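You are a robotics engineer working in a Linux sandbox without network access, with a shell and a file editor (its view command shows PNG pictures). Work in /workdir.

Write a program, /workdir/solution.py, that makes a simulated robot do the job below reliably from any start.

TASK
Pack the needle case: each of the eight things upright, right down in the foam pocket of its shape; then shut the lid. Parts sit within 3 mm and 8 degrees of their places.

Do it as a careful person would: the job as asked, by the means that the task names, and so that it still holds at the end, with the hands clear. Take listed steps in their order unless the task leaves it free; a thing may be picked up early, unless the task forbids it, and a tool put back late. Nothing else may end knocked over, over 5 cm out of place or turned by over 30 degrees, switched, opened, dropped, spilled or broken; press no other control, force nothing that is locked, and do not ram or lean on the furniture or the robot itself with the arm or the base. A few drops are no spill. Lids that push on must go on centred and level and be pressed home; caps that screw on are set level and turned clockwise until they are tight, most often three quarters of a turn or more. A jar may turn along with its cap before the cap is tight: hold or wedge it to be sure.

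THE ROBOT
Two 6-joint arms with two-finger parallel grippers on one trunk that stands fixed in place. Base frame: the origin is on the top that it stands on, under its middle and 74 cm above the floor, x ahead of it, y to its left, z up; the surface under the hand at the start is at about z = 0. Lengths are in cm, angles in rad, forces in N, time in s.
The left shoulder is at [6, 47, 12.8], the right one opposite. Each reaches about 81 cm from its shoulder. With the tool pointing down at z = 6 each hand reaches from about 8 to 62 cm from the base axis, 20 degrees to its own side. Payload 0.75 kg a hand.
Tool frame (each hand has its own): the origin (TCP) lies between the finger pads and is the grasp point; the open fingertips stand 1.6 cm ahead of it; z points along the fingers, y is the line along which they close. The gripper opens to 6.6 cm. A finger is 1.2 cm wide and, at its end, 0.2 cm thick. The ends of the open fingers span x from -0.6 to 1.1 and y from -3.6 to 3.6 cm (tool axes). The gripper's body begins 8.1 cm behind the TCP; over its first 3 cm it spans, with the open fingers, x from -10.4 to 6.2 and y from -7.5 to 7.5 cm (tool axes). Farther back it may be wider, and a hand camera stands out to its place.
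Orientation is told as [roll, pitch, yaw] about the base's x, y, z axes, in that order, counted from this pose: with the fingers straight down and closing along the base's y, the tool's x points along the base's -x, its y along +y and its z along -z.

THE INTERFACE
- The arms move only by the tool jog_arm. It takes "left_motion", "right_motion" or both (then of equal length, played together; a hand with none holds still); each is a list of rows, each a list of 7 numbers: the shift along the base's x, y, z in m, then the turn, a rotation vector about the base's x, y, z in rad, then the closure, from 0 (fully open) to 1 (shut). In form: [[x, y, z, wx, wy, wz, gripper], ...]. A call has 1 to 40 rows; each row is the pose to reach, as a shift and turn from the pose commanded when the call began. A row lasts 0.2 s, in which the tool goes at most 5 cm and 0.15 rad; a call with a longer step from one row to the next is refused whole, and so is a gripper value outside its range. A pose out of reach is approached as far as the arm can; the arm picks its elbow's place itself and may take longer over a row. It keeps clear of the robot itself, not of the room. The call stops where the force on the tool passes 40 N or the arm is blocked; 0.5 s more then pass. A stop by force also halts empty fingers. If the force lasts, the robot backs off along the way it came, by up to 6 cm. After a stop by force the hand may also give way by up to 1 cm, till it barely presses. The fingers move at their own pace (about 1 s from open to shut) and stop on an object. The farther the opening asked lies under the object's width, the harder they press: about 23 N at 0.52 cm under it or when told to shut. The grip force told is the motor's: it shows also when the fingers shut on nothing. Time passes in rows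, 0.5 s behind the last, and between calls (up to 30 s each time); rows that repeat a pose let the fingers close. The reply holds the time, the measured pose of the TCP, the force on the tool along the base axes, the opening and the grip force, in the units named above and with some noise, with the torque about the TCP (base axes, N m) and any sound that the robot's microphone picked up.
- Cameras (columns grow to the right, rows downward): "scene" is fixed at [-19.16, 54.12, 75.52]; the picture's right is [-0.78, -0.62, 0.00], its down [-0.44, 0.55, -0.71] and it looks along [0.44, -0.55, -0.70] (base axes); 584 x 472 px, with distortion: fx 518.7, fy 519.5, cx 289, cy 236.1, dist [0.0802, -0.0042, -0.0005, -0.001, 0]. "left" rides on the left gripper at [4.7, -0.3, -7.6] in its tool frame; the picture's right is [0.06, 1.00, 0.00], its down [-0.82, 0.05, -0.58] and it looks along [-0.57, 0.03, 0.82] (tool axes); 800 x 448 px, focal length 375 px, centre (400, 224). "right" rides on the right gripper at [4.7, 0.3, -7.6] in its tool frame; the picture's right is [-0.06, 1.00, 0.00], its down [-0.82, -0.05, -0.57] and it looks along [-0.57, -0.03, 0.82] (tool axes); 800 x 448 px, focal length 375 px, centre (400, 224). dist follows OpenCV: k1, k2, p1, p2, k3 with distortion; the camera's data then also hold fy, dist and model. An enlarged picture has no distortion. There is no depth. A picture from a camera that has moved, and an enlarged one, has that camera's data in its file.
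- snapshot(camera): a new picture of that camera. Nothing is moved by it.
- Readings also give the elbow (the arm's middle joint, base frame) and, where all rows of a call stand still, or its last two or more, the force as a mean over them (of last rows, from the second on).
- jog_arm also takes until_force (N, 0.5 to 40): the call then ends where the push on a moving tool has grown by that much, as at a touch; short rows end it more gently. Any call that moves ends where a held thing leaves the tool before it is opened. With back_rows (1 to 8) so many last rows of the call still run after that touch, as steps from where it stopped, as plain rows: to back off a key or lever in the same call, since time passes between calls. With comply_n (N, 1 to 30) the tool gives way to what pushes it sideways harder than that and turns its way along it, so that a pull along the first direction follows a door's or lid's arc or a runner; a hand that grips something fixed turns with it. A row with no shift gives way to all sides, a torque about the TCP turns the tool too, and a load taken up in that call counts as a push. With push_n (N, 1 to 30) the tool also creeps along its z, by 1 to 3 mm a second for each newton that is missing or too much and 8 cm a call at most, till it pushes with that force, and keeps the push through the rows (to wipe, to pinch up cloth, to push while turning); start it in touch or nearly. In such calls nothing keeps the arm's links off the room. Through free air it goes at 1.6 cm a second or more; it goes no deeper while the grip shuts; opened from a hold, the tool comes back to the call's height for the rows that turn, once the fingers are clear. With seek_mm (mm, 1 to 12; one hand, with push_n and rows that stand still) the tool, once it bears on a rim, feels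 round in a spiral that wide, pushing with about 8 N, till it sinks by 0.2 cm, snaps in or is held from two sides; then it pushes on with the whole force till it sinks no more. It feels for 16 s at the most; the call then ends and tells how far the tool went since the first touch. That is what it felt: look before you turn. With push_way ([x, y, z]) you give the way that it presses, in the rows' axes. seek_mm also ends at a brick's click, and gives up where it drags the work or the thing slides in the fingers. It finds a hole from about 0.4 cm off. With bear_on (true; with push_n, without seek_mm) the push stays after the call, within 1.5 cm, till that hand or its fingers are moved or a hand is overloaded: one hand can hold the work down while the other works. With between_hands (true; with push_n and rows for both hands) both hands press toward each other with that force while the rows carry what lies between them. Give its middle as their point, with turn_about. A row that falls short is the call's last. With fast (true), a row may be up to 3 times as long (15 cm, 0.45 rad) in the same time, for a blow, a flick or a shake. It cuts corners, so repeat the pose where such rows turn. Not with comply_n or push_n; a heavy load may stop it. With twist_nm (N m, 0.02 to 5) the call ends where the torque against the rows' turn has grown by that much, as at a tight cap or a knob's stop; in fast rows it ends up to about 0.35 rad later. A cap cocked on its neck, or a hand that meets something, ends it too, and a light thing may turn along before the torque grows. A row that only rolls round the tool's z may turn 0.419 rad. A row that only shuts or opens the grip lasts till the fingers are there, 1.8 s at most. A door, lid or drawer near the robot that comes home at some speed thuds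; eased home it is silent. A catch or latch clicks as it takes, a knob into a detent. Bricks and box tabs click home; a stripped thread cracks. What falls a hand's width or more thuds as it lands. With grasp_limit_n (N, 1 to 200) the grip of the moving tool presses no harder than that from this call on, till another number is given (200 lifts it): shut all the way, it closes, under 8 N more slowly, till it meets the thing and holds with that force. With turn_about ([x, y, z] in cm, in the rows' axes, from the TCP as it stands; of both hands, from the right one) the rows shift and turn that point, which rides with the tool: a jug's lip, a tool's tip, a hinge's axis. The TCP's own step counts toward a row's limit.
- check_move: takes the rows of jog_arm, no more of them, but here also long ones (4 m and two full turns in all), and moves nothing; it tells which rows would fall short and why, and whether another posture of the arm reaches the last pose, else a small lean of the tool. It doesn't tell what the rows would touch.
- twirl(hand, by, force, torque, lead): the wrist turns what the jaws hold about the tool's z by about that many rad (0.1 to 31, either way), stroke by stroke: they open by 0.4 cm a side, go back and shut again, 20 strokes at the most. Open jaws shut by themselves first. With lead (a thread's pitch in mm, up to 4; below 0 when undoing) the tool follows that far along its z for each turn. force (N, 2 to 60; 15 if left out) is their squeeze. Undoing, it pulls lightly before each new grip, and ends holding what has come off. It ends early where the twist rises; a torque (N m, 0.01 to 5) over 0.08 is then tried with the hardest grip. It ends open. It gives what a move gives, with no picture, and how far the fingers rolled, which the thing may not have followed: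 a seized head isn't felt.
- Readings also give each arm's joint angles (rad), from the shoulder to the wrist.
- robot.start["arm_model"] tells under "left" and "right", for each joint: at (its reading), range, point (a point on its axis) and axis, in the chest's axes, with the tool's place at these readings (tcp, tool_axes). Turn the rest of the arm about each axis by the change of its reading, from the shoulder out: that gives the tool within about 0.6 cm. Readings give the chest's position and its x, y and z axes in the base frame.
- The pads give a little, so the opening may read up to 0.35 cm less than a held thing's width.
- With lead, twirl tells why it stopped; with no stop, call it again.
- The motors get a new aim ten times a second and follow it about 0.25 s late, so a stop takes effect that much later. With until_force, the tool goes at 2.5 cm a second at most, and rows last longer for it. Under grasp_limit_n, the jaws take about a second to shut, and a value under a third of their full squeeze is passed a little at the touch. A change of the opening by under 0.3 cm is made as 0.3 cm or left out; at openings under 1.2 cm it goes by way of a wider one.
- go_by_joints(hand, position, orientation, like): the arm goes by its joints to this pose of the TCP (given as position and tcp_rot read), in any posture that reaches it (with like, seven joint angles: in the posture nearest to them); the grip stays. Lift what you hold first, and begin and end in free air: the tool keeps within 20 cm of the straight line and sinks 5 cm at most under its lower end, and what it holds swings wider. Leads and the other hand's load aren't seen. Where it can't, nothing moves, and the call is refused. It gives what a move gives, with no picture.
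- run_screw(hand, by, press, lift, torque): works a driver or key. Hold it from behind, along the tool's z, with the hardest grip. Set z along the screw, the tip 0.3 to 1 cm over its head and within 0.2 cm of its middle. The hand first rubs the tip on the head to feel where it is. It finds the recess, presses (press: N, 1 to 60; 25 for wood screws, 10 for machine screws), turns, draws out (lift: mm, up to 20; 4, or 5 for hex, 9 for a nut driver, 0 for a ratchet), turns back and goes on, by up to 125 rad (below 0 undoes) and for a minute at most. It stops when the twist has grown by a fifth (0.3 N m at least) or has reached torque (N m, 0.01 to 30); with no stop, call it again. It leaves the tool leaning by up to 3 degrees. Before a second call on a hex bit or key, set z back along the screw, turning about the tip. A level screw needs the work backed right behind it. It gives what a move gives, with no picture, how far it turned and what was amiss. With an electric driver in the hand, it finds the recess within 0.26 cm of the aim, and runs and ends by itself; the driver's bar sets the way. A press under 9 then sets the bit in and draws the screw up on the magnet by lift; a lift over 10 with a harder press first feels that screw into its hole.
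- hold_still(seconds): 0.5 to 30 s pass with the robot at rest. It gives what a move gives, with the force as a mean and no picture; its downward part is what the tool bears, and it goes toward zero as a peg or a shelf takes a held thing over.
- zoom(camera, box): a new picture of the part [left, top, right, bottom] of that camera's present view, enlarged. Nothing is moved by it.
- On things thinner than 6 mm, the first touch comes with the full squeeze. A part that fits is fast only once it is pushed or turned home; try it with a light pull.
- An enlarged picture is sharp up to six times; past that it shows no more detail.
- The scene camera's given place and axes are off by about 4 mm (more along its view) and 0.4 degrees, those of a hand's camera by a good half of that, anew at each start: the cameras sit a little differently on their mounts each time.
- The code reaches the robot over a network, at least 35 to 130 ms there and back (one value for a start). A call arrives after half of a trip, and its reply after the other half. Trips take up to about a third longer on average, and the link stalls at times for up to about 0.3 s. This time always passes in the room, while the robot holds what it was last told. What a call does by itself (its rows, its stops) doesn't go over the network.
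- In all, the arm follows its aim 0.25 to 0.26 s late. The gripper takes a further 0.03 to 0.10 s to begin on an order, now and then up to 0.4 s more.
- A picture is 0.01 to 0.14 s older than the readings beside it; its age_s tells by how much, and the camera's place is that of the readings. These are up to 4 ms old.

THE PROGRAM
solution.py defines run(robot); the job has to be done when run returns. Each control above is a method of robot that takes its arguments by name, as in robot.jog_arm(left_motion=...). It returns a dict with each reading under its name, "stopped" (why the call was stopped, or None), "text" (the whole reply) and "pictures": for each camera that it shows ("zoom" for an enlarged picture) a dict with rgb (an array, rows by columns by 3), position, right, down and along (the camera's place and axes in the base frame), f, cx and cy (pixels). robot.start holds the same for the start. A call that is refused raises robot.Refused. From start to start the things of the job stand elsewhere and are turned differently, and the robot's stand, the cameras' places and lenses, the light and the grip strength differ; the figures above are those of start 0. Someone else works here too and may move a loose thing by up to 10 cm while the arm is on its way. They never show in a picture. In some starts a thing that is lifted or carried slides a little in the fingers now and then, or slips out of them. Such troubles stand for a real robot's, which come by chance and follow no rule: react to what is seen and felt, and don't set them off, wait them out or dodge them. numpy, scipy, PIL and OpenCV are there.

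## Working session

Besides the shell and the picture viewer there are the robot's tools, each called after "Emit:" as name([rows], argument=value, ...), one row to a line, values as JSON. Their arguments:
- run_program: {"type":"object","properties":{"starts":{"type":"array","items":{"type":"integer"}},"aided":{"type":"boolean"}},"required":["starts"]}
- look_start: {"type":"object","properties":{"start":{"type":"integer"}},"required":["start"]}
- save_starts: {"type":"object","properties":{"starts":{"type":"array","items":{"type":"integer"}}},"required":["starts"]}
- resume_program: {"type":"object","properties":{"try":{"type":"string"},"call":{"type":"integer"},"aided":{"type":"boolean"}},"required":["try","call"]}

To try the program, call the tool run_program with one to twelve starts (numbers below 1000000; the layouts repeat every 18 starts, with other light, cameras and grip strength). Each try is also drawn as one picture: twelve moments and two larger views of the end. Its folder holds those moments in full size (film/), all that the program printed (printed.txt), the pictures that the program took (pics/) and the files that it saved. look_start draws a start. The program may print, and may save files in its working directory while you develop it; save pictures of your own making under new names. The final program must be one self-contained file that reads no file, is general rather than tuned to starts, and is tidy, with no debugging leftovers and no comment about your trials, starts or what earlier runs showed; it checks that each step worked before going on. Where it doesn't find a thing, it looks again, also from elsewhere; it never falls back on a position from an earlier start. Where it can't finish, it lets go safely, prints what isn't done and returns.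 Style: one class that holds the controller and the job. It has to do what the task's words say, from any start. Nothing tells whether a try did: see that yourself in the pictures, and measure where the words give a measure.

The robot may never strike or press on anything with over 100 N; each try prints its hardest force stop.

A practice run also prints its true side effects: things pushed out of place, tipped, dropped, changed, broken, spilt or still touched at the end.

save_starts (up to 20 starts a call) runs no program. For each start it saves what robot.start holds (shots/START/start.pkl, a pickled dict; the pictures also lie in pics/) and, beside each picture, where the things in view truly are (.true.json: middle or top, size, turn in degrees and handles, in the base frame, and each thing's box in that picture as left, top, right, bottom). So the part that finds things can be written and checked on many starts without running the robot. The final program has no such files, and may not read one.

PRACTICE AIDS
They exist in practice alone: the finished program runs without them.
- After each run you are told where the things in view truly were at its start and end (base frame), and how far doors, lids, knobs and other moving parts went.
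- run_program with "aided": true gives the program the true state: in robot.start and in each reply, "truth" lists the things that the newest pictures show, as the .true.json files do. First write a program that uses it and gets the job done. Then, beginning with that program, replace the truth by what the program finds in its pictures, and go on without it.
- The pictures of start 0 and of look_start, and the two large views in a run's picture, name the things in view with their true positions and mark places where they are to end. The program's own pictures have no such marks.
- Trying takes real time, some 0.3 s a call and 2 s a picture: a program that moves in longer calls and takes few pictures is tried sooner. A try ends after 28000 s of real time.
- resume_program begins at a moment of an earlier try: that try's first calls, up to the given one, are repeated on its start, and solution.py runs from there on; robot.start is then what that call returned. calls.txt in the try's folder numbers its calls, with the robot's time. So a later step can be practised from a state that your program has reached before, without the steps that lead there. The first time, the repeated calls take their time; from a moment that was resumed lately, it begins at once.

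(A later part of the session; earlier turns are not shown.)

View /workdir/v/a.png

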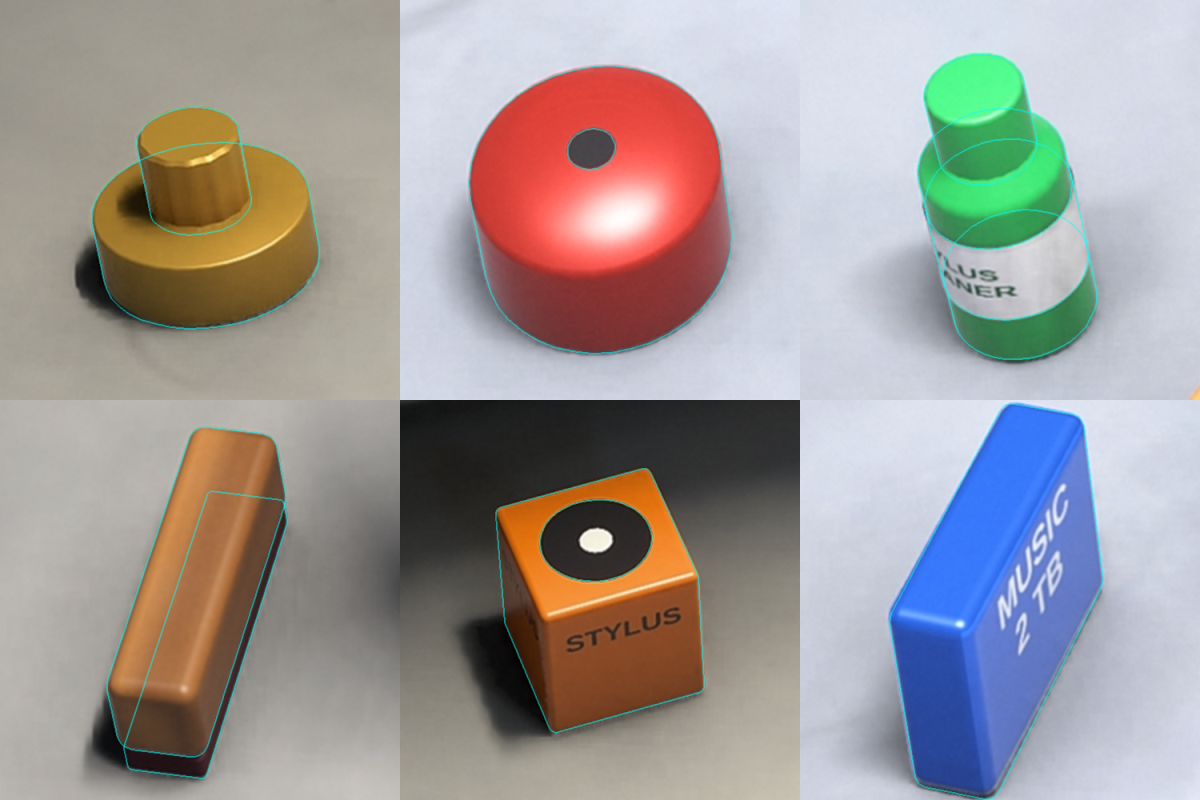

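```bash
cd /workdir; ls; ls dev src runs; cat src/00_head.py
```

```text
dev
pics
runs
shots
solution.py
src
start0
v
dev:
D.pkl
G.pkl
__pycache__
base.py
crop.py
geom.py
kin.py
m1.py
m2.py
m3.py
m4.py
m5.py
m6.py
m7.py
m8.py
shape.py
sheet.py

runs:
002_start1
003_start1
004_start12
004_start14
004_start16
004_start3
004_start4
004_start6
005_start1
005_start11

src:
00_head.py
"""Packs the needle case and shuts its lid.

Lengths are in cm, angles in rad, and poses are 4 x 4 matrices in the base frame. The arms read their
poses wrongly by some degrees, so the case, whose shape is known, serves to calibrate the arms and the
cameras. Each thing is then measured on the table, in the fingers and in its pocket.
"""
from types import SimpleNamespace as Record

import cv2
import numpy as np
from scipy.spatial.transform import Rotation

X, Y, Z = 0, 1, 2


def shift(x=0.0, y=0.0, z=0.0):
    """A translation; arrays give a stack of them."""
    offset = np.stack(np.broadcast_arrays(x, y, z), -1)
    pose = np.tile(np.eye(4), offset.shape[:-1] + (1, 1))
    pose[..., :3, 3] = offset
    return pose


def turn(axis, angle):
    """A rotation about a coordinate axis; an array gives a stack of them."""
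    pose = np.tile(np.eye(4), np.shape(angle) + (1, 1))
    i, j = (axis + 1) % 3, (axis + 2) % 3
    pose[..., i, i] = pose[..., j, j] = np.cos(angle)
    pose[..., j, i] = np.sin(angle)
    pose[..., i, j] = -np.sin(angle)
    return pose


def nudge(step):
    """The pose of a shift and a rotation vector, given as six numbers."""
    step = np.asarray(step, float)
    pose = shift(step[..., 0], step[..., 1], step[..., 2])
    pose[..., :3, :3] = Rotation.from_rotvec(step[..., 3:]).as_matrix()
    return pose


def between(start, end):
    """The six numbers of the nudge that leads from start to end, in the axes of start."""
    pose = inverse(start) @ end
    return np.concatenate([pose[..., :3, 3], Rotation.from_matrix(pose[..., :3, :3]).as_rotvec()], -1)


def inverse(pose):
    return np.linalg.inv(pose)


def carry(pose, points):
    """Points (n x 3) taken through a pose or a stack of poses."""
    return np.atleast_2d(points) @ np.swapaxes(pose[..., :3, :3], -1, -2) + pose[..., None, :3, 3]


def length(vectors):
    return np.linalg.norm(vectors, axis=-1)


def corners(half, middle=(0.0, 0.0, 0.0)):
    return np.array([[x, y, z] for x in (-1, 1) for y in (-1, 1) for z in (-1, 1)]) * half + middle


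def lathe(*profile):
    """Points on a turned shape, from (radius, height) pairs."""
    angles = np.linspace(0, 2 * np.pi, 40, endpoint=False)
    return np.vstack([np.c_[r * np.cos(angles), r * np.sin(angles), np.full(40, z)] for r, z in profile])


def block(half_x, half_y, low, high, fillet):
    """Points on a box with rounded edges."""
    ways = np.array([[x, y, z] for x in range(3) for y in range(3) for z in range(3) if max(x, y, z) == 2], float)
    corner = np.array([half_x, half_y, (high - low) / 2]) - fillet + fillet * ways / length(ways)[:, None]
    return np.vstack([corner * signs for signs in corners(1.0)]) + [0, 0, (low + high) / 2]


# Colours: lowest and highest hue in degrees, and least saturation.
COLOURS = {'red': (-16, 11, 0.42), 'maroon': (-40, 9, 0.3), 'orange': (12, 36, 0.38), 'wood': (11, 37, 0.33),
           'brass': (33, 58, 0.38), 'yellow': (38, 62, 0.42), 'green': (105, 165, 0.33), 'blue': (-160, -122, 0.3)}

# Things stand on the origin of their frame, with their length along x. They are stacks of convex slabs,
# from the bottom up. They look the same in `turns` turns about z, and are pinched across y, where they
# are `width` wide, at the height `pinch` and up to `slide` from their middle.
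KINDS = {
    'record weight': Record(
        half=(2.6, 2.6, 1.95), turns=0, colour='brass', width=2.3, pinch=2.7, slide=0.0,
        slabs=[(lathe((2.5, 0), (2.6, 0.1), (2.6, 1.8), (2.5, 1.9)), 'brass'),
               (lathe((1.15, 1.9), (1.15, 3.8), (1.05, 3.9)), 'brass')]),
    'record centre': Record(
        half=(1.9, 1.9, 1.3), turns=0, colour='red', width=3.8, pinch=1.45, slide=0.0,
        slabs=[(lathe((1.85, 0), (1.9, 0.05), (1.9, 2.0), (1.6, 2.25), (1.0, 2.5), (0.35, 2.6)), 'red'),
               (lathe((0.35, 2.6), (0.35, 2.61)), None)]),
    'stylus cleaner bottle': Record(
        half=(1.2, 1.2, 2.8), turns=0, colour='green', width=1.7, pinch=4.75, slide=0.0,
        slabs=[(lathe((1.1, 0), (1.2, 0.1), (1.2, 1.0)), 'green'),
               (lathe((1.21, 1.0), (1.21, 2.9)), None),
               (lathe((1.2, 2.9), (1.2, 3.7), (0.85, 4.1)), 'green'),
               (lathe((0.85, 4.1), (0.85, 5.5), (0.75, 5.6)), 'green')]),
    'record brush': Record(
        half=(4.2, 1.1, 1.7), turns=2, colour='wood', width=2.2, pinch=2.25, slide=2.4,
        slabs=[(block(4.1, 1.0, 0, 0.8, 0.1), 'maroon'), (block(4.2, 1.1, 0.8, 3.4, 0.35), 'wood')]),
    'stylus box': Record(
        half=(1.6, 1.6, 1.7), turns=4, colour='orange', width=3.2, pinch=2.25, slide=0.0,
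        slabs=[(block(1.6, 1.6, 0, 3.4, 0.12), 'orange'), (lathe((1.1, 3.4), (1.1, 3.41)), None)]),
    'music drive': Record(
        half=(2.9, 0.8, 2.2), turns=2, colour='blue', width=1.6, pinch=3.25, slide=1.4,
        slabs=[(block(2.9, 0.8, 0, 4.4, 0.25), 'blue')]),
}
```

```bash
cd /workdir; cat dev/base.py dev/geom.py dev/kin.py
```

```text
import numpy as np, pickle, time
from scipy.spatial.transform import Rotation as Rot
np.set_printoptions(precision=2, suppress=True, linewidth=200)
R0 = np.diag([-1., 1., -1.])
def rv(v): return Rot.from_rotvec(np.asarray(v,float)).as_matrix()
def lg(R): return Rot.from_matrix(R).as_rotvec()
def rpy(e): return Rot.from_euler('xyz', e).as_matrix() @ R0
def tool(yaw, lean=0.0):
    return rv([0,0,yaw]) @ rv([0,-lean,0]) @ R0
class Dev:
    def __init__(s, robot):
        s.r = robot; s.last = robot.start; s.grip = {'left':0.,'right':0.}; s.log=[]; s.calls=[]
    def pose(s, h):
        return np.array(s.last[h+'_position'],float), rpy(s.last[h+'_tcp_rot'])
    def jog(s, h, rows, **kw):
        out = s.r.jog_arm(**{h+'_motion': rows}, **kw); s.last = out
        s.calls.append((h, rows, kw, {k:v for k,v in out.items() if k!='pictures'}))
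        return out
    def rel(s, h, d, w=(0,0,0), g=None, step=3.0, hold=1, **kw):
        d=np.array(d,float); w=np.array(w,float)
        if g is not None: s.grip[h]=g
        n=int(max(1,np.ceil(np.linalg.norm(d)/step),np.ceil(np.linalg.norm(w)/0.12)))
        rows=[list(d*k/n/100)+list(w*k/n)+[s.grip[h]] for k in range(1,n+1)]
        rows+= [rows[-1]]*hold
        return s.jog(h,[[float(x) for x in r] for r in rows[:40]],**kw)
    def goto(s, h, p, R, it=1, **kw):
        for i in range(it):
            p0,Rc=s.pose(h)
            out=s.rel(h,np.array(p)-p0,lg(R@Rc.T),**kw)
        return out
    def snap(s, cam, tag=''):
        out=s.r.snapshot(camera=cam); s.log.append((tag,cam,out)); return out
    def zoom(s, cam, box, tag=''):
        out=s.r.zoom(camera=cam, box=box); s.log.append((tag,'zoom',out)); return out
    def save(s):
        pickle.dump((s.r.start,s.log,s.calls),open('log.pkl','wb'))
def proj(p,X):
    X=np.atleast_2d(X)-p['position']
    x=X@p['right']/(X@p['along']); y=X@p['down']/(X@p['along'])
    if 'dist' in p:
        k1,k2,p1,p2,k3=p['dist']; r2=x*x+y*y; s=1+k1*r2+k2*r2*r2
        x,y=x*s+2*p1*x*y+p2*(r2+2*x*x), y*s+p1*(r2+2*y*y)+2*p2*x*y
    return np.stack([p['cx']+p['f']*x,p['cy']+p.get('fy',p['f'])*y],-1)
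def ray(p,u,v):
    x=(u-p['cx'])/p['f']; y=(v-p['cy'])/p.get('fy',p['f'])
    if 'dist' in p:
        x,y=cv2.undistortPoints(np.array([[[x,y]]],float),np.eye(3),np.array(p['dist']))[0,0]
    return p['along']+p['right']*x+p['down']*y
def bp(p,u,v,z):
    r=ray(p,u,v); return p['position']+r*(z-p['position'][2])/r[2]
import cv2
def pic(o): return list(o['pictures'].values())[0]
import sys; sys.path.insert(0,'/workdir/dev')
from base import *
from scipy.optimize import least_squares, minimize
G0=dict(zf=4.2,c=0.15,d=0.15,hx=13.5,hx2=13.4,hy=8.04,hy2=8.04,rim=0.48,zr=4.6,
 w_x=-9.0,w_y=3.5,w_a=2.68,w_z=2.83, c1_x=4.2,c1_y=3.5,c1_a=1.98,c1_z=3.23, c2_x=-2.0,c2_y=3.5,c2_a=1.98,c2_z=3.23, bo_x=9.8,bo_y=3.8,bo_a=1.28,bo_z=0.7,
 b1_x=5.4,b1_y=-3.5,b1_a=1.68,b1_b=1.68,b1_z=2.63, b2_x=0.4,b2_y=-3.5,b2_a=1.68,b2_b=1.68,b2_z=2.63, br_x=-7.4,br_y=-3.7,br_a=4.28,br_b=1.18,br_z=2.63, dr_x=10.3,dr_y=-3.2,dr_a=0.88,dr_b=2.98,dr_z=1.6)
NAMES=['w','c1','c2','bo','b1','b2','br','dr']
def outline(a,b,step=0.35):
    if b is None:
        t=np.linspace(0,2*np.pi,32,endpoint=False); n=np.c_[np.cos(t),np.sin(t)]; return n*a,n
    P=[];N=[]
    for n,k in (((1,0),8),((-1,0),8),((0,1),8),((0,-1),8)):
        s=np.linspace(-.8,.8,k)
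        P.append(np.c_[np.full(k,n[0]*a),s*b] if n[0] else np.c_[s*a,np.full(k,n[1]*b)]); N.append(np.tile(n,(k,1)))
    return np.vstack(P),np.vstack(N).astype(float)
def inside(xy,a,b):
    return a-np.linalg.norm(xy,axis=1) if b is None else np.minimum(a-abs(xy[:,0]),b-abs(xy[:,1]))
def model(G):
    P=[];N=[];kind=[];who=[]
    for i,k in enumerate(NAMES):
        p,n=outline(G[k+'_a'],G.get(k+'_b')); p=p+[G[k+'_x'],G[k+'_y']]
        for j,(o,z) in enumerate(((0,G['zf']-G['d']),(G['c'],G['zf']),(0,G[k+'_z']))):
            P.append(np.c_[p+o*n,np.full(len(p),z)]);N.append(n);kind+= [j]*len(p); who+=[i]*len(p)
    for j,o in ((3,0),(4,-G['rim'])):
        for n in ((1,0),(-1,0),(0,1),(0,-1)):
            s=np.linspace(-.9,.9,30)
            p=np.c_[np.full(30,n[0]*(G['hx' if n[0]>0 else 'hx2']+o)),s*G['hy']] if n[0] else np.c_[s*G['hx'],np.full(30,n[1]*(G['hy' if n[1]>0 else 'hy2']+o))]
            P.append(np.c_[p,np.full(30,G['zr'])]);N.append(np.tile(n,(30,1)).astype(float));kind+=[j]*30;who+=[-1]*30
    return np.vstack(P),np.c_[np.vstack(N),np.zeros(len(kind))],np.array(kind),np.array(who)
def feats(rgb):
    im=cv2.GaussianBlur(rgb.astype(np.float32),(0,0),0.7)
    return [np.minimum(im[...,0],im[...,1])-im[...,2], im.mean(2)]
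def project(p,R,t,P):
    X=(P-t)@R; return np.c_[p['cx']+p['f']*X[:,0]/X[:,2],p['cy']+p['f']*X[:,1]/X[:,2]]
def classify(G,t):
    P,N,kind,who=model(G); v=t-P; vn=(v*N).sum(1)
    feat=np.full(len(P),-1); sign=np.zeros(len(P))
    cham=(-vn*G['d']+v[:,2]*G['c'])/np.linalg.norm(v,axis=1)/np.hypot(G['c'],G['d'])
    for i,k in enumerate(NAMES):
        c=np.array([G[k+'_x'],G[k+'_y']]); a,b=G[k+'_a'],G.get(k+'_b')
        m=who==i
        fl=inside((P+v*((G[k+'_z']-P[:,2])/v[:,2])[:,None])[:,:2]-c,a,b)
        op=inside((P+v*((G['zf']-P[:,2])/v[:,2])[:,None])[:,:2]-c,a,b)
        occ=m&(((kind==0)&(cham>0))|((kind==1)&(cham<=0)))
        y=occ&(fl>0.15); feat[y]=0; sign[y]=-1
        y=occ&(fl<-0.15); feat[y]=1; sign[y]=1
        y=m&(kind==2)&(op>0.2); feat[y]=0; sign[y]=-1
        y=m&(kind==1)&(vn<0)&(cham>.5); feat[y]=2; sign[y]=1
    y=(kind==3)&(N[:,1]<0.5); feat[y]=1; sign[y]=-1
    y=(kind==4); feat[y]=1; sign[y]=1
    v=t-P; s=(np.array([0,8.3,4.6])-P)@np.array([0,0.94,-0.342])/(v@np.array([0,0.94,-0.342])); H=P+v*s[:,None]
    feat[(s>0)&(s<1)&(abs(H[:,0])<14.5)&(H[:,2]<21)&(H[:,2]>4)]=-1
    return feat,sign
def search(p,F,R,t,G,rad,mask=None):
    P,N,kind,who=model(G); feat,sign=classify(G,t)
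    uv=project(p,R,t,P); T=np.cross([0,0,1],N); tu=project(p,R,t,P+.01*T)-uv; tu/=np.linalg.norm(tu,axis=1)[:,None]
    n=np.c_[-tu[:,1],tu[:,0]]; n*=np.sign(((project(p,R,t,P+.01*N)-uv)*n).sum(1))[:,None]
    h,w=F[0].shape; ok=(feat>=0)&(uv[:,0]>4)&(uv[:,1]>4)&(uv[:,0]<w-4)&(uv[:,1]<h-4)
    if mask is not None: ok&=~mask[np.clip(uv[:,1].astype(int),0,h-1),np.clip(uv[:,0].astype(int),0,w-1)]
    s=np.arange(-rad-1,rad+1.01,0.5); off=np.zeros(len(P)); st=np.zeros(len(P))
    for f in (0,1,2):
        m=np.where(ok&(feat==f))[0]
        if not len(m): continue
        pr=0
        for a in (-1.5,0,1.5):
            q=(uv[m,None]+s[None,:,None]*n[m,None]+a*tu[m,None]-.5).astype(np.float32)
            pr=pr+cv2.remap(F[min(f,1)],q[...,0],q[...,1],cv2.INTER_LINEAR,borderMode=cv2.BORDER_REPLICATE)/3
        g=(pr[:,2:]-pr[:,:-2])*sign[m,None]; ss=s[1:-1]
        sc=g*np.exp(-.5*(ss/(rad*(.7 if f<2 else .3)))**2); j=np.argmax(sc[:,1:-1],1)+1; r=np.arange(len(m))
        a,b,c=g[r,j-1],g[r,j],g[r,j+1]; good=(b>=a)&(b>=c)&(b>(3 if f<2 else 1.5))
        off[m]=ss[j]+.25*(a-c)/np.minimum(a-2*b+c,-1e-6); st[m]=good*b
    idx=np.where(st>0)[0]
    wt=np.where(kind[idx]==2,0.4,1.0)
    return idx,uv[idx]+off[idx,None]*n[idx],n[idx],wt
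def finger_mask():
    m=np.zeros((448,800),np.uint8)
    cv2.fillPoly(m,[np.array([[0,215],[280,138],[295,180],[200,448],[0,448]]),np.array([[800,178],[530,122],[515,165],[640,448],[800,448]])],1)
    return cv2.dilate(m,np.ones((13,13)))>0
def coarse(p,R,t,G,mask=None,span=70):
    im=cv2.GaussianBlur(p['rgb'].astype(np.float32),(0,0),1.5); Y=(np.minimum(im[...,0],im[...,1])-im[...,2])/(im.max(2)+15)
    Y=(Y>0.35).astype(np.float32)*2-1
    if mask is not None: Y[mask]=0
    best=None
    for roll in np.radians(np.arange(-9,9.1,1.5)):
        R1=R@rv([0,0,roll]); M=np.zeros((Y.shape[0],Y.shape[1]),np.uint8)
        for k in NAMES:
            a,b=G[k+'_a'],G.get(k+'_b'); o=outline(a,b)[0] if b is None else np.array([[a,b],[-a,b],[-a,-b],[a,-b]])
            o=o+[G[k+'_x'],G[k+'_y']]; ms=[]
            for z in (G['zf'],G[k+'_z']):
                m=np.zeros_like(M); cv2.fillPoly(m,[project(p,R1,t,np.c_[o,np.full(len(o),z)]).round().astype(np.int32)],1); ms.append(m)
            M|=ms[0]&ms[1]
        sc=cv2.matchTemplate(cv2.copyMakeBorder(Y,span,span,span,span,cv2.BORDER_CONSTANT,value=0),M.astype(np.float32),cv2.TM_CCORR)
        _,v,_,loc=cv2.minMaxLoc(sc)
        if best is None or v>best[0]: best=(v,R1,np.array(loc)-span)
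    v,R1,d=best
    return R1@rv([d[1]/p['f'],-d[0]/p['f'],0]),t
def fitpose(p,R,t,G,mask=None,rads=(12,8,5,3,3),sig=(0.1,2.0)):
    F=feats(p['rgb']); P=model(G)[0]; x=np.zeros(6)
    for rad in rads:
        idx,q,n,w=search(p,F,R@rv(x[:3]),t+x[3:],G,rad,mask)
        f=lambda x: np.r_[((project(p,R@rv(x[:3]),t+x[3:],P[idx])-q)*n).sum(1)*w,x[:3]/sig[0],x[3:]/sig[1]]
        r=least_squares(f,x,loss='cauchy',f_scale=rad/5); x=r.x
    return R@rv(x[:3]),t+x[3:],np.median(abs(r.fun[:-6])),len(idx)
def draw(p,R,t,G,mask=None,k=2):
    im=cv2.resize(p['rgb'][:,:,::-1],None,fx=k,fy=k,interpolation=cv2.INTER_CUBIC); P=model(G)[0]; feat,_=classify(G,t)
    for (u,v),f in zip(project(p,R,t,P),feat):
        if f>=0 and abs(u)<2000 and abs(v)<2000: cv2.circle(im,(int(u*k),int(v*k)),1,[(255,0,0),(0,0,255),(0,255,0)][f],-1)
    return im
def caseframe(T):
    c=[t for t in T if t['name']=='needle case'][0]; Rc=rv([0,0,np.radians(c['yaw'])])
    return Rc,np.array([*c['centre'][:2],0])+Rc@[0,1.4,0]
def campose(p,Rc,C): return Rc.T@np.c_[p['right'],p['down'],p['along']],Rc.T@(p['position']-C)
if __name__=='__main__':
    V=[];G=dict(G0)
    for run in ['003_start1','004_start4','004_start6','004_start12','004_start16']:
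        start,log,calls=pickle.load(open(f'runs/{run}/log.pkl','rb')); Rc,C=caseframe(start['truth'])
        for tag,c,o in log:
            if tag=='case' or c=='right':
                p=pic(o); R,t=campose(p,Rc,C); mask=finger_mask() if c=='right' else None
                R1,t1=coarse(p,R,t,G,mask); R1,t1,e,n=fitpose(p,R1,t1,G,mask,sig=(0.1,2.0 if c=='right' else .3))
                V.append([p,R1,t1,mask,feats(p['rgb']),t,c])
    keys=[k for k in G if k not in ('w_x','dr_x','w_y','zf')]
    for rad in (8,6,5,3,2.5):
        S=[search(p,F,R,t,G,rad,m) for p,R,t,m,F,_,_ in V]
        def f(x):
            g=dict(G); g.update(zip(keys,x)); P=model(g)[0]; out=[]
            for i,((p,R,t,m,F,t0,c),(idx,q,n,w)) in enumerate(zip(V,S)):
                y=x[len(keys)+6*i:][:6]; out.append(((project(p,R@rv(y[:3]),t+y[3:],P[idx])-q)*n).sum(1)*w); out.append((t+y[3:]-t0)/(3 if c=='right' else 1))
            out.append(x[:len(keys)]-[G0[k] for k in keys])
            return np.concatenate(out)
        r=least_squares(f,np.r_[[G[k] for k in keys],np.zeros(6*len(V))],loss='cauchy',f_scale=.5,x_scale='jac',max_nfev=12)
        G.update(zip(keys,r.x))
        for i,v in enumerate(V): y=r.x[len(keys)+6*i:][:6]; v[1]=v[1]@rv(y[:3]); v[2]=v[2]+y[3:]
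        print(np.median(abs(r.fun)))
    print({k:round(float(v),3) for k,v in G.items()})
    pickle.dump(G,open('dev/G.pkl','wb'))
    cv2.imwrite('v/a.png',np.vstack([draw(*V[6][:3],G),np.pad(draw(*V[2][:3],G),((0,0),(0,1600-1168),(0,0)))]))
import sys; sys.path.insert(0,'/workdir/dev')
from geom import *
L1=np.hypot(30,6);A1=np.arctan2(6,30);L2=30.;L3=19.97
SH={'left':np.array([6,47,12.8]),'right':np.array([6,-47,12.8])}
SG={'left':np.array([-1,1,1,-1,1,-1.]),'right':np.ones(6)}
LO=np.array([-2.9,-1.7,0.3,-2.6,0.25,-2.95]);HI=np.array([2.9,1.19,3.0,2.6,2.15,2.95])
def Rz(a): c,s=np.cos(a),np.sin(a); return np.array([[c,-s,0],[s,c,0],[0,0,1]])
def Ry(a): c,s=np.cos(a),np.sin(a); return np.array([[c,0,s],[0,1,0],[-s,0,c]])
def fk(h,q,full=False):
    R1=Rz(q[0]); e=SH[h]+L1*(R1@Ry(q[1]+A1))[:,2]; R3=R1@Ry(q[1]+q[2]); w=e+L2*R3[:,2]; R=R3@Rz(q[3])@Ry(q[4])@Rz(q[5])
    return (w+L3*R[:,2],R,e,w) if full else (w+L3*R[:,2],R)
def ik(h,p,R,check=True):
    w=p-L3*R[:,2]-SH[h]; D=np.linalg.norm(w); c=(D*D-L1*L1-L2*L2)/(2*L1*L2)
    if abs(c)>1: return None
    b=np.arccos(c); q0=np.arctan2(w[1],w[0]); q1=np.arctan2(np.hypot(w[0],w[1]),w[2])-np.arctan2(L2*np.sin(b),L1+L2*c)-A1; q2=b+A1
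    M=(Rz(q0)@Ry(q1+q2)).T@R
    q=np.array([q0,q1,q2,np.arctan2(M[1,2],M[0,2]),np.arccos(M[2,2]),np.arctan2(M[2,1],-M[2,0])])
    return q if not check or ((q>LO)&(q<HI)).all() else None
def qread(o,h): return np.delete(np.array(o[h+'_joint angles']),2)*SG[h]
HAND=np.array([[x,y,z,1.5] for x in(-1.5,1.5) for y in (-6,-3,0,3,6) for z in (-9.6,)]+[[-8.2,0,-10.6,3],[4.7,0,-7.8,1.6],[0,0,-13,3],[0,0,-17,3.5],[0,0,-20,3.5]]+[[0,y*(3.5-z*.12),z,r] for y in(-1,1) for z,r in((1,.7),(-1,1.2),(-3.5,2),(-6,2.6))])
def sdbox(P,c,hh):
    d=abs(P-c)-hh; return np.linalg.norm(np.maximum(d,0),axis=-1)+np.minimum(d.max(-1),0)
def clear(h,q,Rc,C):
    p,R,e,w=fk(h,q,True); S=np.vstack([p+HAND[:,:3]@R.T,[e+(w-e)*s for s in np.linspace(0,1,10)]]); r=np.r_[HAND[:,3],np.full(10,3.5)]
    L=(S-C)@Rc; d=sdbox(L,[0,0,2.3],[13.6,8.1,2.3]); M=(L-[0,8.3,4.6])@rv([-np.radians(110),0,0])
    d=np.minimum(d,sdbox(M,[0,-8.8,1.8],[13.6,8.7,1.8])); d=np.minimum(d,S[:,2]-6); d=np.minimum(d,np.hypot(S[:,0]+3,S[:,1])-6)
    return (d-r).min()
class Dev2(Dev):
    def __init__(s,robot):
        super().__init__(robot); s.cmd={h:(s.pose(h)[0],R0.copy()) for h in SH}; s.q={h:ik(h,*s.cmd[h],False) for h in SH}; s.hist=[]
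    def goq(s,h,qs,hold=1,g=None,step=3.5,**kw):
        if g is not None: s.grip[h]=g
        path=[]
        for q in qs:
            a=s.q[h]; n=1
            while True:
                Ps=[fk(h,a+(q-a)*k/n) for k in range(n+1)]
                if all(np.linalg.norm(x[0]-y[0])<step and np.linalg.norm(lg(x[1]@y[1].T))<.13 for x,y in zip(Ps,Ps[1:])): break
                n+=1
            path+=Ps[1:]; s.q[h]=q
        path+=[path[-1]]*hold
        for i in range(0,len(path),40):
            p0,Rc=s.cmd[h]; rows=[[float(x) for x in np.r_[(p-p0)/100,lg(R@Rc.T),s.grip[h]]] for p,R in path[i:i+40]]
            o=s.jog(h,rows,**kw); s.cmd[h]=path[i:i+40][-1]
            if o['stopped'] or 'reach' in o['text']: print('!!',o['stopped'],[l for l in o['text'].split('\n') if 'reach' in l])
        return o
```

```bash
cd /workdir; cat dev/shape.py; cat solution.py; python3 - <<'E'
import json,pickle
print(json.dumps(json.load(open('shots/0/pics/000_scene.true.json')))[:3000])
s=pickle.load(open('shots/0/start.pkl','rb'))
print(s.keys()); print({k:(v if k!='rgb' else v.shape) for k,v in s['pictures']['scene'].items()})
E
```

```text
import sys; sys.path.insert(0,'dev')
from base import *
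exec(open('src/00_head.py').read())
from scipy.optimize import least_squares
SH={'record weight':([1.9,1.15,.1,.1],lambda h,r,f,g:[(lathe((2.6-f,0),(2.6,f),(2.6,h-f),(2.6-f,h)),1),(lathe((r,h),(r,3.9-g),(r-g,3.9)),1)]),
'record centre':([2.0,2.25,2.5,.35,2.6],lambda a,b,c,r,e:[(lathe((1.85,0),(1.9,.05),(1.9,a),(1.6,b),(1.0,c),(r,e)),1),(lathe((r,e),(r,e+.01)),0)]),
'stylus cleaner bottle':([1.0,2.9,3.7,4.1,.85],lambda a,b,c,d,r:[(lathe((1.1,0),(1.2,.1),(1.2,a)),1),(lathe((1.21,a),(1.21,b)),0),(lathe((1.2,b),(1.2,c),(r,d)),1),(lathe((r,d),(r,5.5),(r-.1,5.6)),1)]),
'record brush':([4.1,1.0,.8,.35,.8],lambda a,b,h,f,h2:[(block(a,b,0,h,.1),2),(block(4.2,1.1,h2,3.4,f),1)]),
'stylus box':([.12,1.1],lambda f,r:[(block(1.6,1.6,0,3.4,f),1),(lathe((r,3.4),(r,3.41)),0)]),
'music drive':([.25],lambda f:[(block(2.9,.8,0,4.4,f),1)])}
def pr(p,T,P): return proj(p,carry(T,P))
tiles=[]
for name,(x0,fn) in SH.items():
    V=[]
    for s in [4,6,14,3]:
        start,log,calls=pickle.load(open(f'runs/004_start{s}/log.pkl','rb')); tr=[t for t in start['truth'] if t['name']==name]
        for t,o in zip(tr,[o for tag,c,o in log if tag==name]):
            p=pic(o); T=shift(*t['centre'][:2])@turn(Z,np.radians(t['yaw']+(90 if 'drive' in name else 0)))
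            im=cv2.GaussianBlur(p['rgb'].astype(np.float32),(0,0),.7); wb=np.median(im.reshape(-1,3),0); im*=wb.mean()/wb
            hsv=cv2.cvtColor(im/255,cv2.COLOR_RGB2HSV); lo,hi,sm=COLOURS[KINDS[name].colour]; hh=(hsv[...,0]-lo+360)%360; m=((hh<hi-lo)&(hsv[...,1]>sm)).astype(np.uint8)
            M=np.zeros_like(m)
            for P,c in fn(*x0): cv2.fillConvexPoly(M,cv2.convexHull(pr(p,T,P).astype(np.int32)),int(c==1))
            sc=cv2.matchTemplate(cv2.copyMakeBorder(m.astype(np.float32)*2-1,80,80,80,80,cv2.BORDER_CONSTANT,value=-1),M.astype(np.float32),cv2.TM_CCORR); _,v,_,l=cv2.minMaxLoc(sc)
            if v/M.sum()<.55: continue
            p=dict(p); p['cx']+=l[0]-80; p['cy']+=l[1]-80; V.append([p,T,im,np.zeros(3)])
    x=np.array(x0,float)
    def P2(v,y,P): return pr(v[0],v[1]@turn(Z,y[2]),P)+y[:2]
    for rad in (6,4,3,3,2):
        S=[]
        for v in V:
            sl=fn(*x); lab=np.full(v[2].shape[:2],-1,np.int16); H=[]
            for i,(P,c) in enumerate(sl):
                uv=P2(v,v[3],P); idx=cv2.convexHull(uv.astype(np.float32),returnPoints=False).ravel(); H.append((idx,uv[idx])); cv2.fillConvexPoly(lab,((uv[idx]-.5)*16).astype(np.int32),i,shift=4)
            E=[]
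            for i,(idx,uv) in enumerate(H):
                d=np.roll(uv,-1,0)-uv; L=length(d); cum=np.r_[0,np.cumsum(L)]; s=np.arange(0,cum[-1],4.); k=np.searchsorted(cum,s,'right')-1; f=(s-cum[k])/L[k]
                u=uv[k]+f[:,None]*d[k]; n=np.c_[d[k,1],-d[k,0]]/L[k,None]; at=lambda w:lab[w[:,1].astype(int),w[:,0].astype(int)]
                a,b=at(u-2*n),at(u+2*n); col=np.array([c for _,c in sl]+[0]); ok=(a==i)&(b<i)&(col[a]!=col[b])
                ss=np.arange(-rad-1,rad+1.1,.25); q=(u[:,None]+ss[None,:,None]*n[:,None]-.5).astype(np.float32); pf=cv2.remap(v[2],q[...,0],q[...,1],cv2.INTER_LINEAR); g=length(pf[:,4:]-pf[:,:-4]); j=g.argmax(1); ok&=g.max(1)>8
                E.append((idx[k][ok],np.roll(idx,-1)[k][ok],f[ok,None],(u+ss[2:-2][j,None]*n)[ok],n[ok]))
            S.append(E)
        def res(z):
            sl=fn(*z[:len(x)]); out=[(z[:len(x)]-x0)*2]
            for v,E,y in zip(V,S,z[len(x):].reshape(-1,3)):
                out.append(y[2:]*30)
                for (P,c),(a,b,f,q,n) in zip(sl,E):
                    if len(a): out.append(((P2(v,y,P[a]*(1-f)+P[b]*f)-q)*n).sum(1))
            return np.concatenate(out)
        r=least_squares(res,np.r_[x,np.ravel([v[3] for v in V])],loss='cauchy',f_scale=.7); x=r.x[:len(x)]
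        for v,y in zip(V,r.x[len(x):].reshape(-1,3)): v[3]=y
    print(name,len(V),x,np.median(abs(r.fun)))
    v=max(V,key=lambda v:v[0]['f']/length(v[0]['position']-v[1][:3,3])); im=cv2.resize(v[0]['rgb'][:,:,::-1],None,fx=2,fy=2,interpolation=cv2.INTER_CUBIC)
    for P,c in fn(*x): cv2.polylines(im,[cv2.convexHull((P2(v,v[3],P)*2).astype(np.int32))],True,(255,255,0))
    c=(P2(v,v[3],[[0,0,KINDS[name].half[2]]])[0]*2).astype(int); tiles.append(cv2.getRectSubPix(im,(500,500),(int(c[0]),int(c[1]))))
cv2.imwrite('v/a.png',np.vstack([np.hstack(tiles[:3]),np.hstack(tiles[3:])]))
import sys, os
sys.path.insert(0,'/workdir/dev')
from kin import *
def run(robot):
    d=Dev2(robot); Rc,C=caseframe(robot.start['truth']); rng=np.random.default_rng(1)
    park={h:ik(h,np.array([28,s*47,27.]),R0) for h,s in(('left',1),('right',-1))}
    for h in SH: d.goq(h,[park[h]])
    for h in ('right','left'):
        def free(a,b): return min(clear(h,a+(b-a)*s,Rc,C) for s in np.linspace(0,1,25))>2
        n=0
        while n<22:
            p=C+Rc@[rng.uniform(-11,11),rng.uniform(-8,3),rng.uniform(10,20)]; R=tool(rng.uniform(-3.1,3.1),rng.uniform(-.45,.6))
            q=ik(h,p,R)
            if q is None or not free(d.q[h],q): continue
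            look=p+R@[4.7,0,-7.6]; al=R@[-.35,0,.93]; hit=Rc.T@(look+al*(4-look[2])/al[2]-C)
            if abs(hit[0])>9 or abs(hit[1])>4: continue
            d.goq(h,[q],hold=2); d.snap(h,('far',q)); n+=1
        if h=='right':
            q0=ik(h,C+Rc@[3,-3,13],tool(0,-.15)); up=ik(h,C+Rc@[3,-6,18],tool(0,0)); print(free(d.q[h],up)); d.goq(h,[up,q0],hold=2)
            ph=rng.uniform(0,6,6)
            for k in range(44):
                tri=lambda x: 2/np.pi*np.arcsin(np.sin(x))
                q=q0+np.array([.016,.02,.025,.04,.04,.04])*tri(2*np.pi*k/np.array([22,19,25,21,17,23]))
                d.goq(h,[q],hold=2); d.snap(h,('near',q))
        for k in range(300):
            p=C+Rc@[rng.uniform(-11,11),rng.uniform(-12,3),rng.uniform(15,25)]; q=ik(h,p,tool(rng.uniform(-3,3),rng.uniform(0,.4)))
            if q is not None and free(d.q[h],q) and free(q,park[h]): break
        d.goq(h,[q,park[h]])
        d.goq(h,[ik(h,np.array([30,50*SH[h][1]/47,20.]),tool(-np.sign(SH[h][1])*1.57,-.35))])
        for g in (0,.25,.5,.75,1):
            d.goq(h,[d.q[h]],g=g,hold=4); d.snap(h,('gap',g))
        d.goq(h,[park[h]],g=0)
    d.save()
{"time_s": 0.0, "things": [{"name": "needle case", "centre": [28.6, 2.3, 2.3], "size": [27.0, 18.8, 4.6], "yaw": 8.0, "tilt": 0, "foot_top_z": [0.0, 4.6], "box": [191, 198, 338, 319]}, {"name": "record weight", "centre": [27.2, -27.0, 2.0], "size": [5.2, 5.2, 3.9], "yaw": -143.0, "tilt": 0, "foot_top_z": [0.0, 3.9], "box": [338, 170, 362, 194]}, {"name": "record centre", "centre": [13.9, 31.0, 1.3], "size": [3.8, 3.8, 2.6], "yaw": 77.0, "tilt": 0, "foot_top_z": [0.0, 2.6], "box": [195, 391, 222, 422]}, {"name": "record centre", "centre": [52.8, -32.4, 1.3], "size": [3.8, 3.8, 2.6], "yaw": 29.0, "tilt": 0, "foot_top_z": [0.0, 2.6], "box": [271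, 124, 286, 139]}, {"name": "stylus cleaner bottle", "centre": [10.1, 17.2, 2.8], "size": [2.4, 2.4, 5.6], "yaw": -143.0, "tilt": 0, "foot_top_z": [0.0, 5.6], "box": [278, 338, 294, 367]}, {"name": "record brush", "centre": [12.3, -16.1, 1.7], "size": [8.4, 2.2, 3.4], "yaw": -110.0, "tilt": 0, "foot_top_z": [0.0, 3.4], "box": [361, 221, 402, 253]}, {"name": "stylus box", "centre": [20.6, 26.5, 1.7], "size": [3.2, 3.2, 3.4], "yaw": 18.0, "tilt": 0, "foot_top_z": [0.0, 3.4], "box": [184, 343, 213, 376]}, {"name": "stylus box", "centre": [27.5, -46.2, 1.7], "size": [3.2, 3.2, 3.4], "yaw": -157.0, "tilt": 0, "foot_top_z": [0.0, 3.4], "box": [386, 131, 402, 152]}, {"name": "music drive", "centre": [9.6, 3.6, 2.2], "size": [1.6, 5.8, 4.4], "yaw": 170.0, "tilt": 0, "foot_top_z": [0.0, 4.4], "box": [322, 285, 351, 321]}, {"name": "needle case lid", "centre": [26.5, 17.3, 11.6], "handles": [[26.3, 19.1, 20.2]], "moves": "turns", "axis": [-0.99, -0.14, 0.0], "pivot": [27.3, 11.9, 4.6], "now": 110.0, "shut_open": [0.0, 110.0], "box": [120, 201, 295, 323]}]}
dict_keys(['stopped', 'text', 'time', 'left_position', 'left_tcp_rot', 'left_ft_force', 'left_ft_torque', 'left_finger_gap', 'left_grasp_force', 'left_joint angles', 'left_elbow', 'right_position', 'right_tcp_rot', 'right_ft_force', 'right_ft_torque', 'right_finger_gap', 'right_grasp_force', 'right_joint angles', 'right_elbow', 'chest position', 'chest axes', 'pictures', 'arm_model'])
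{'position': array([-19.16,  54.12,  75.52]), 'right': array([-0.7815, -0.6239,  0.    ]), 'down': array([-0.4396,  0.5507, -0.7095]), 'along': array([ 0.4427, -0.5545, -0.7047]), 'f': 518.7, 'cx': 289.0, 'cy': 236.1, 'fy': 519.5, 'dist': array([ 0.0802, -0.0042, -0.0005, -0.001 ,  0.    ]), 'model': 'radial', 'age_s': 0.109, 'rgb': (472, 584, 3)}
```

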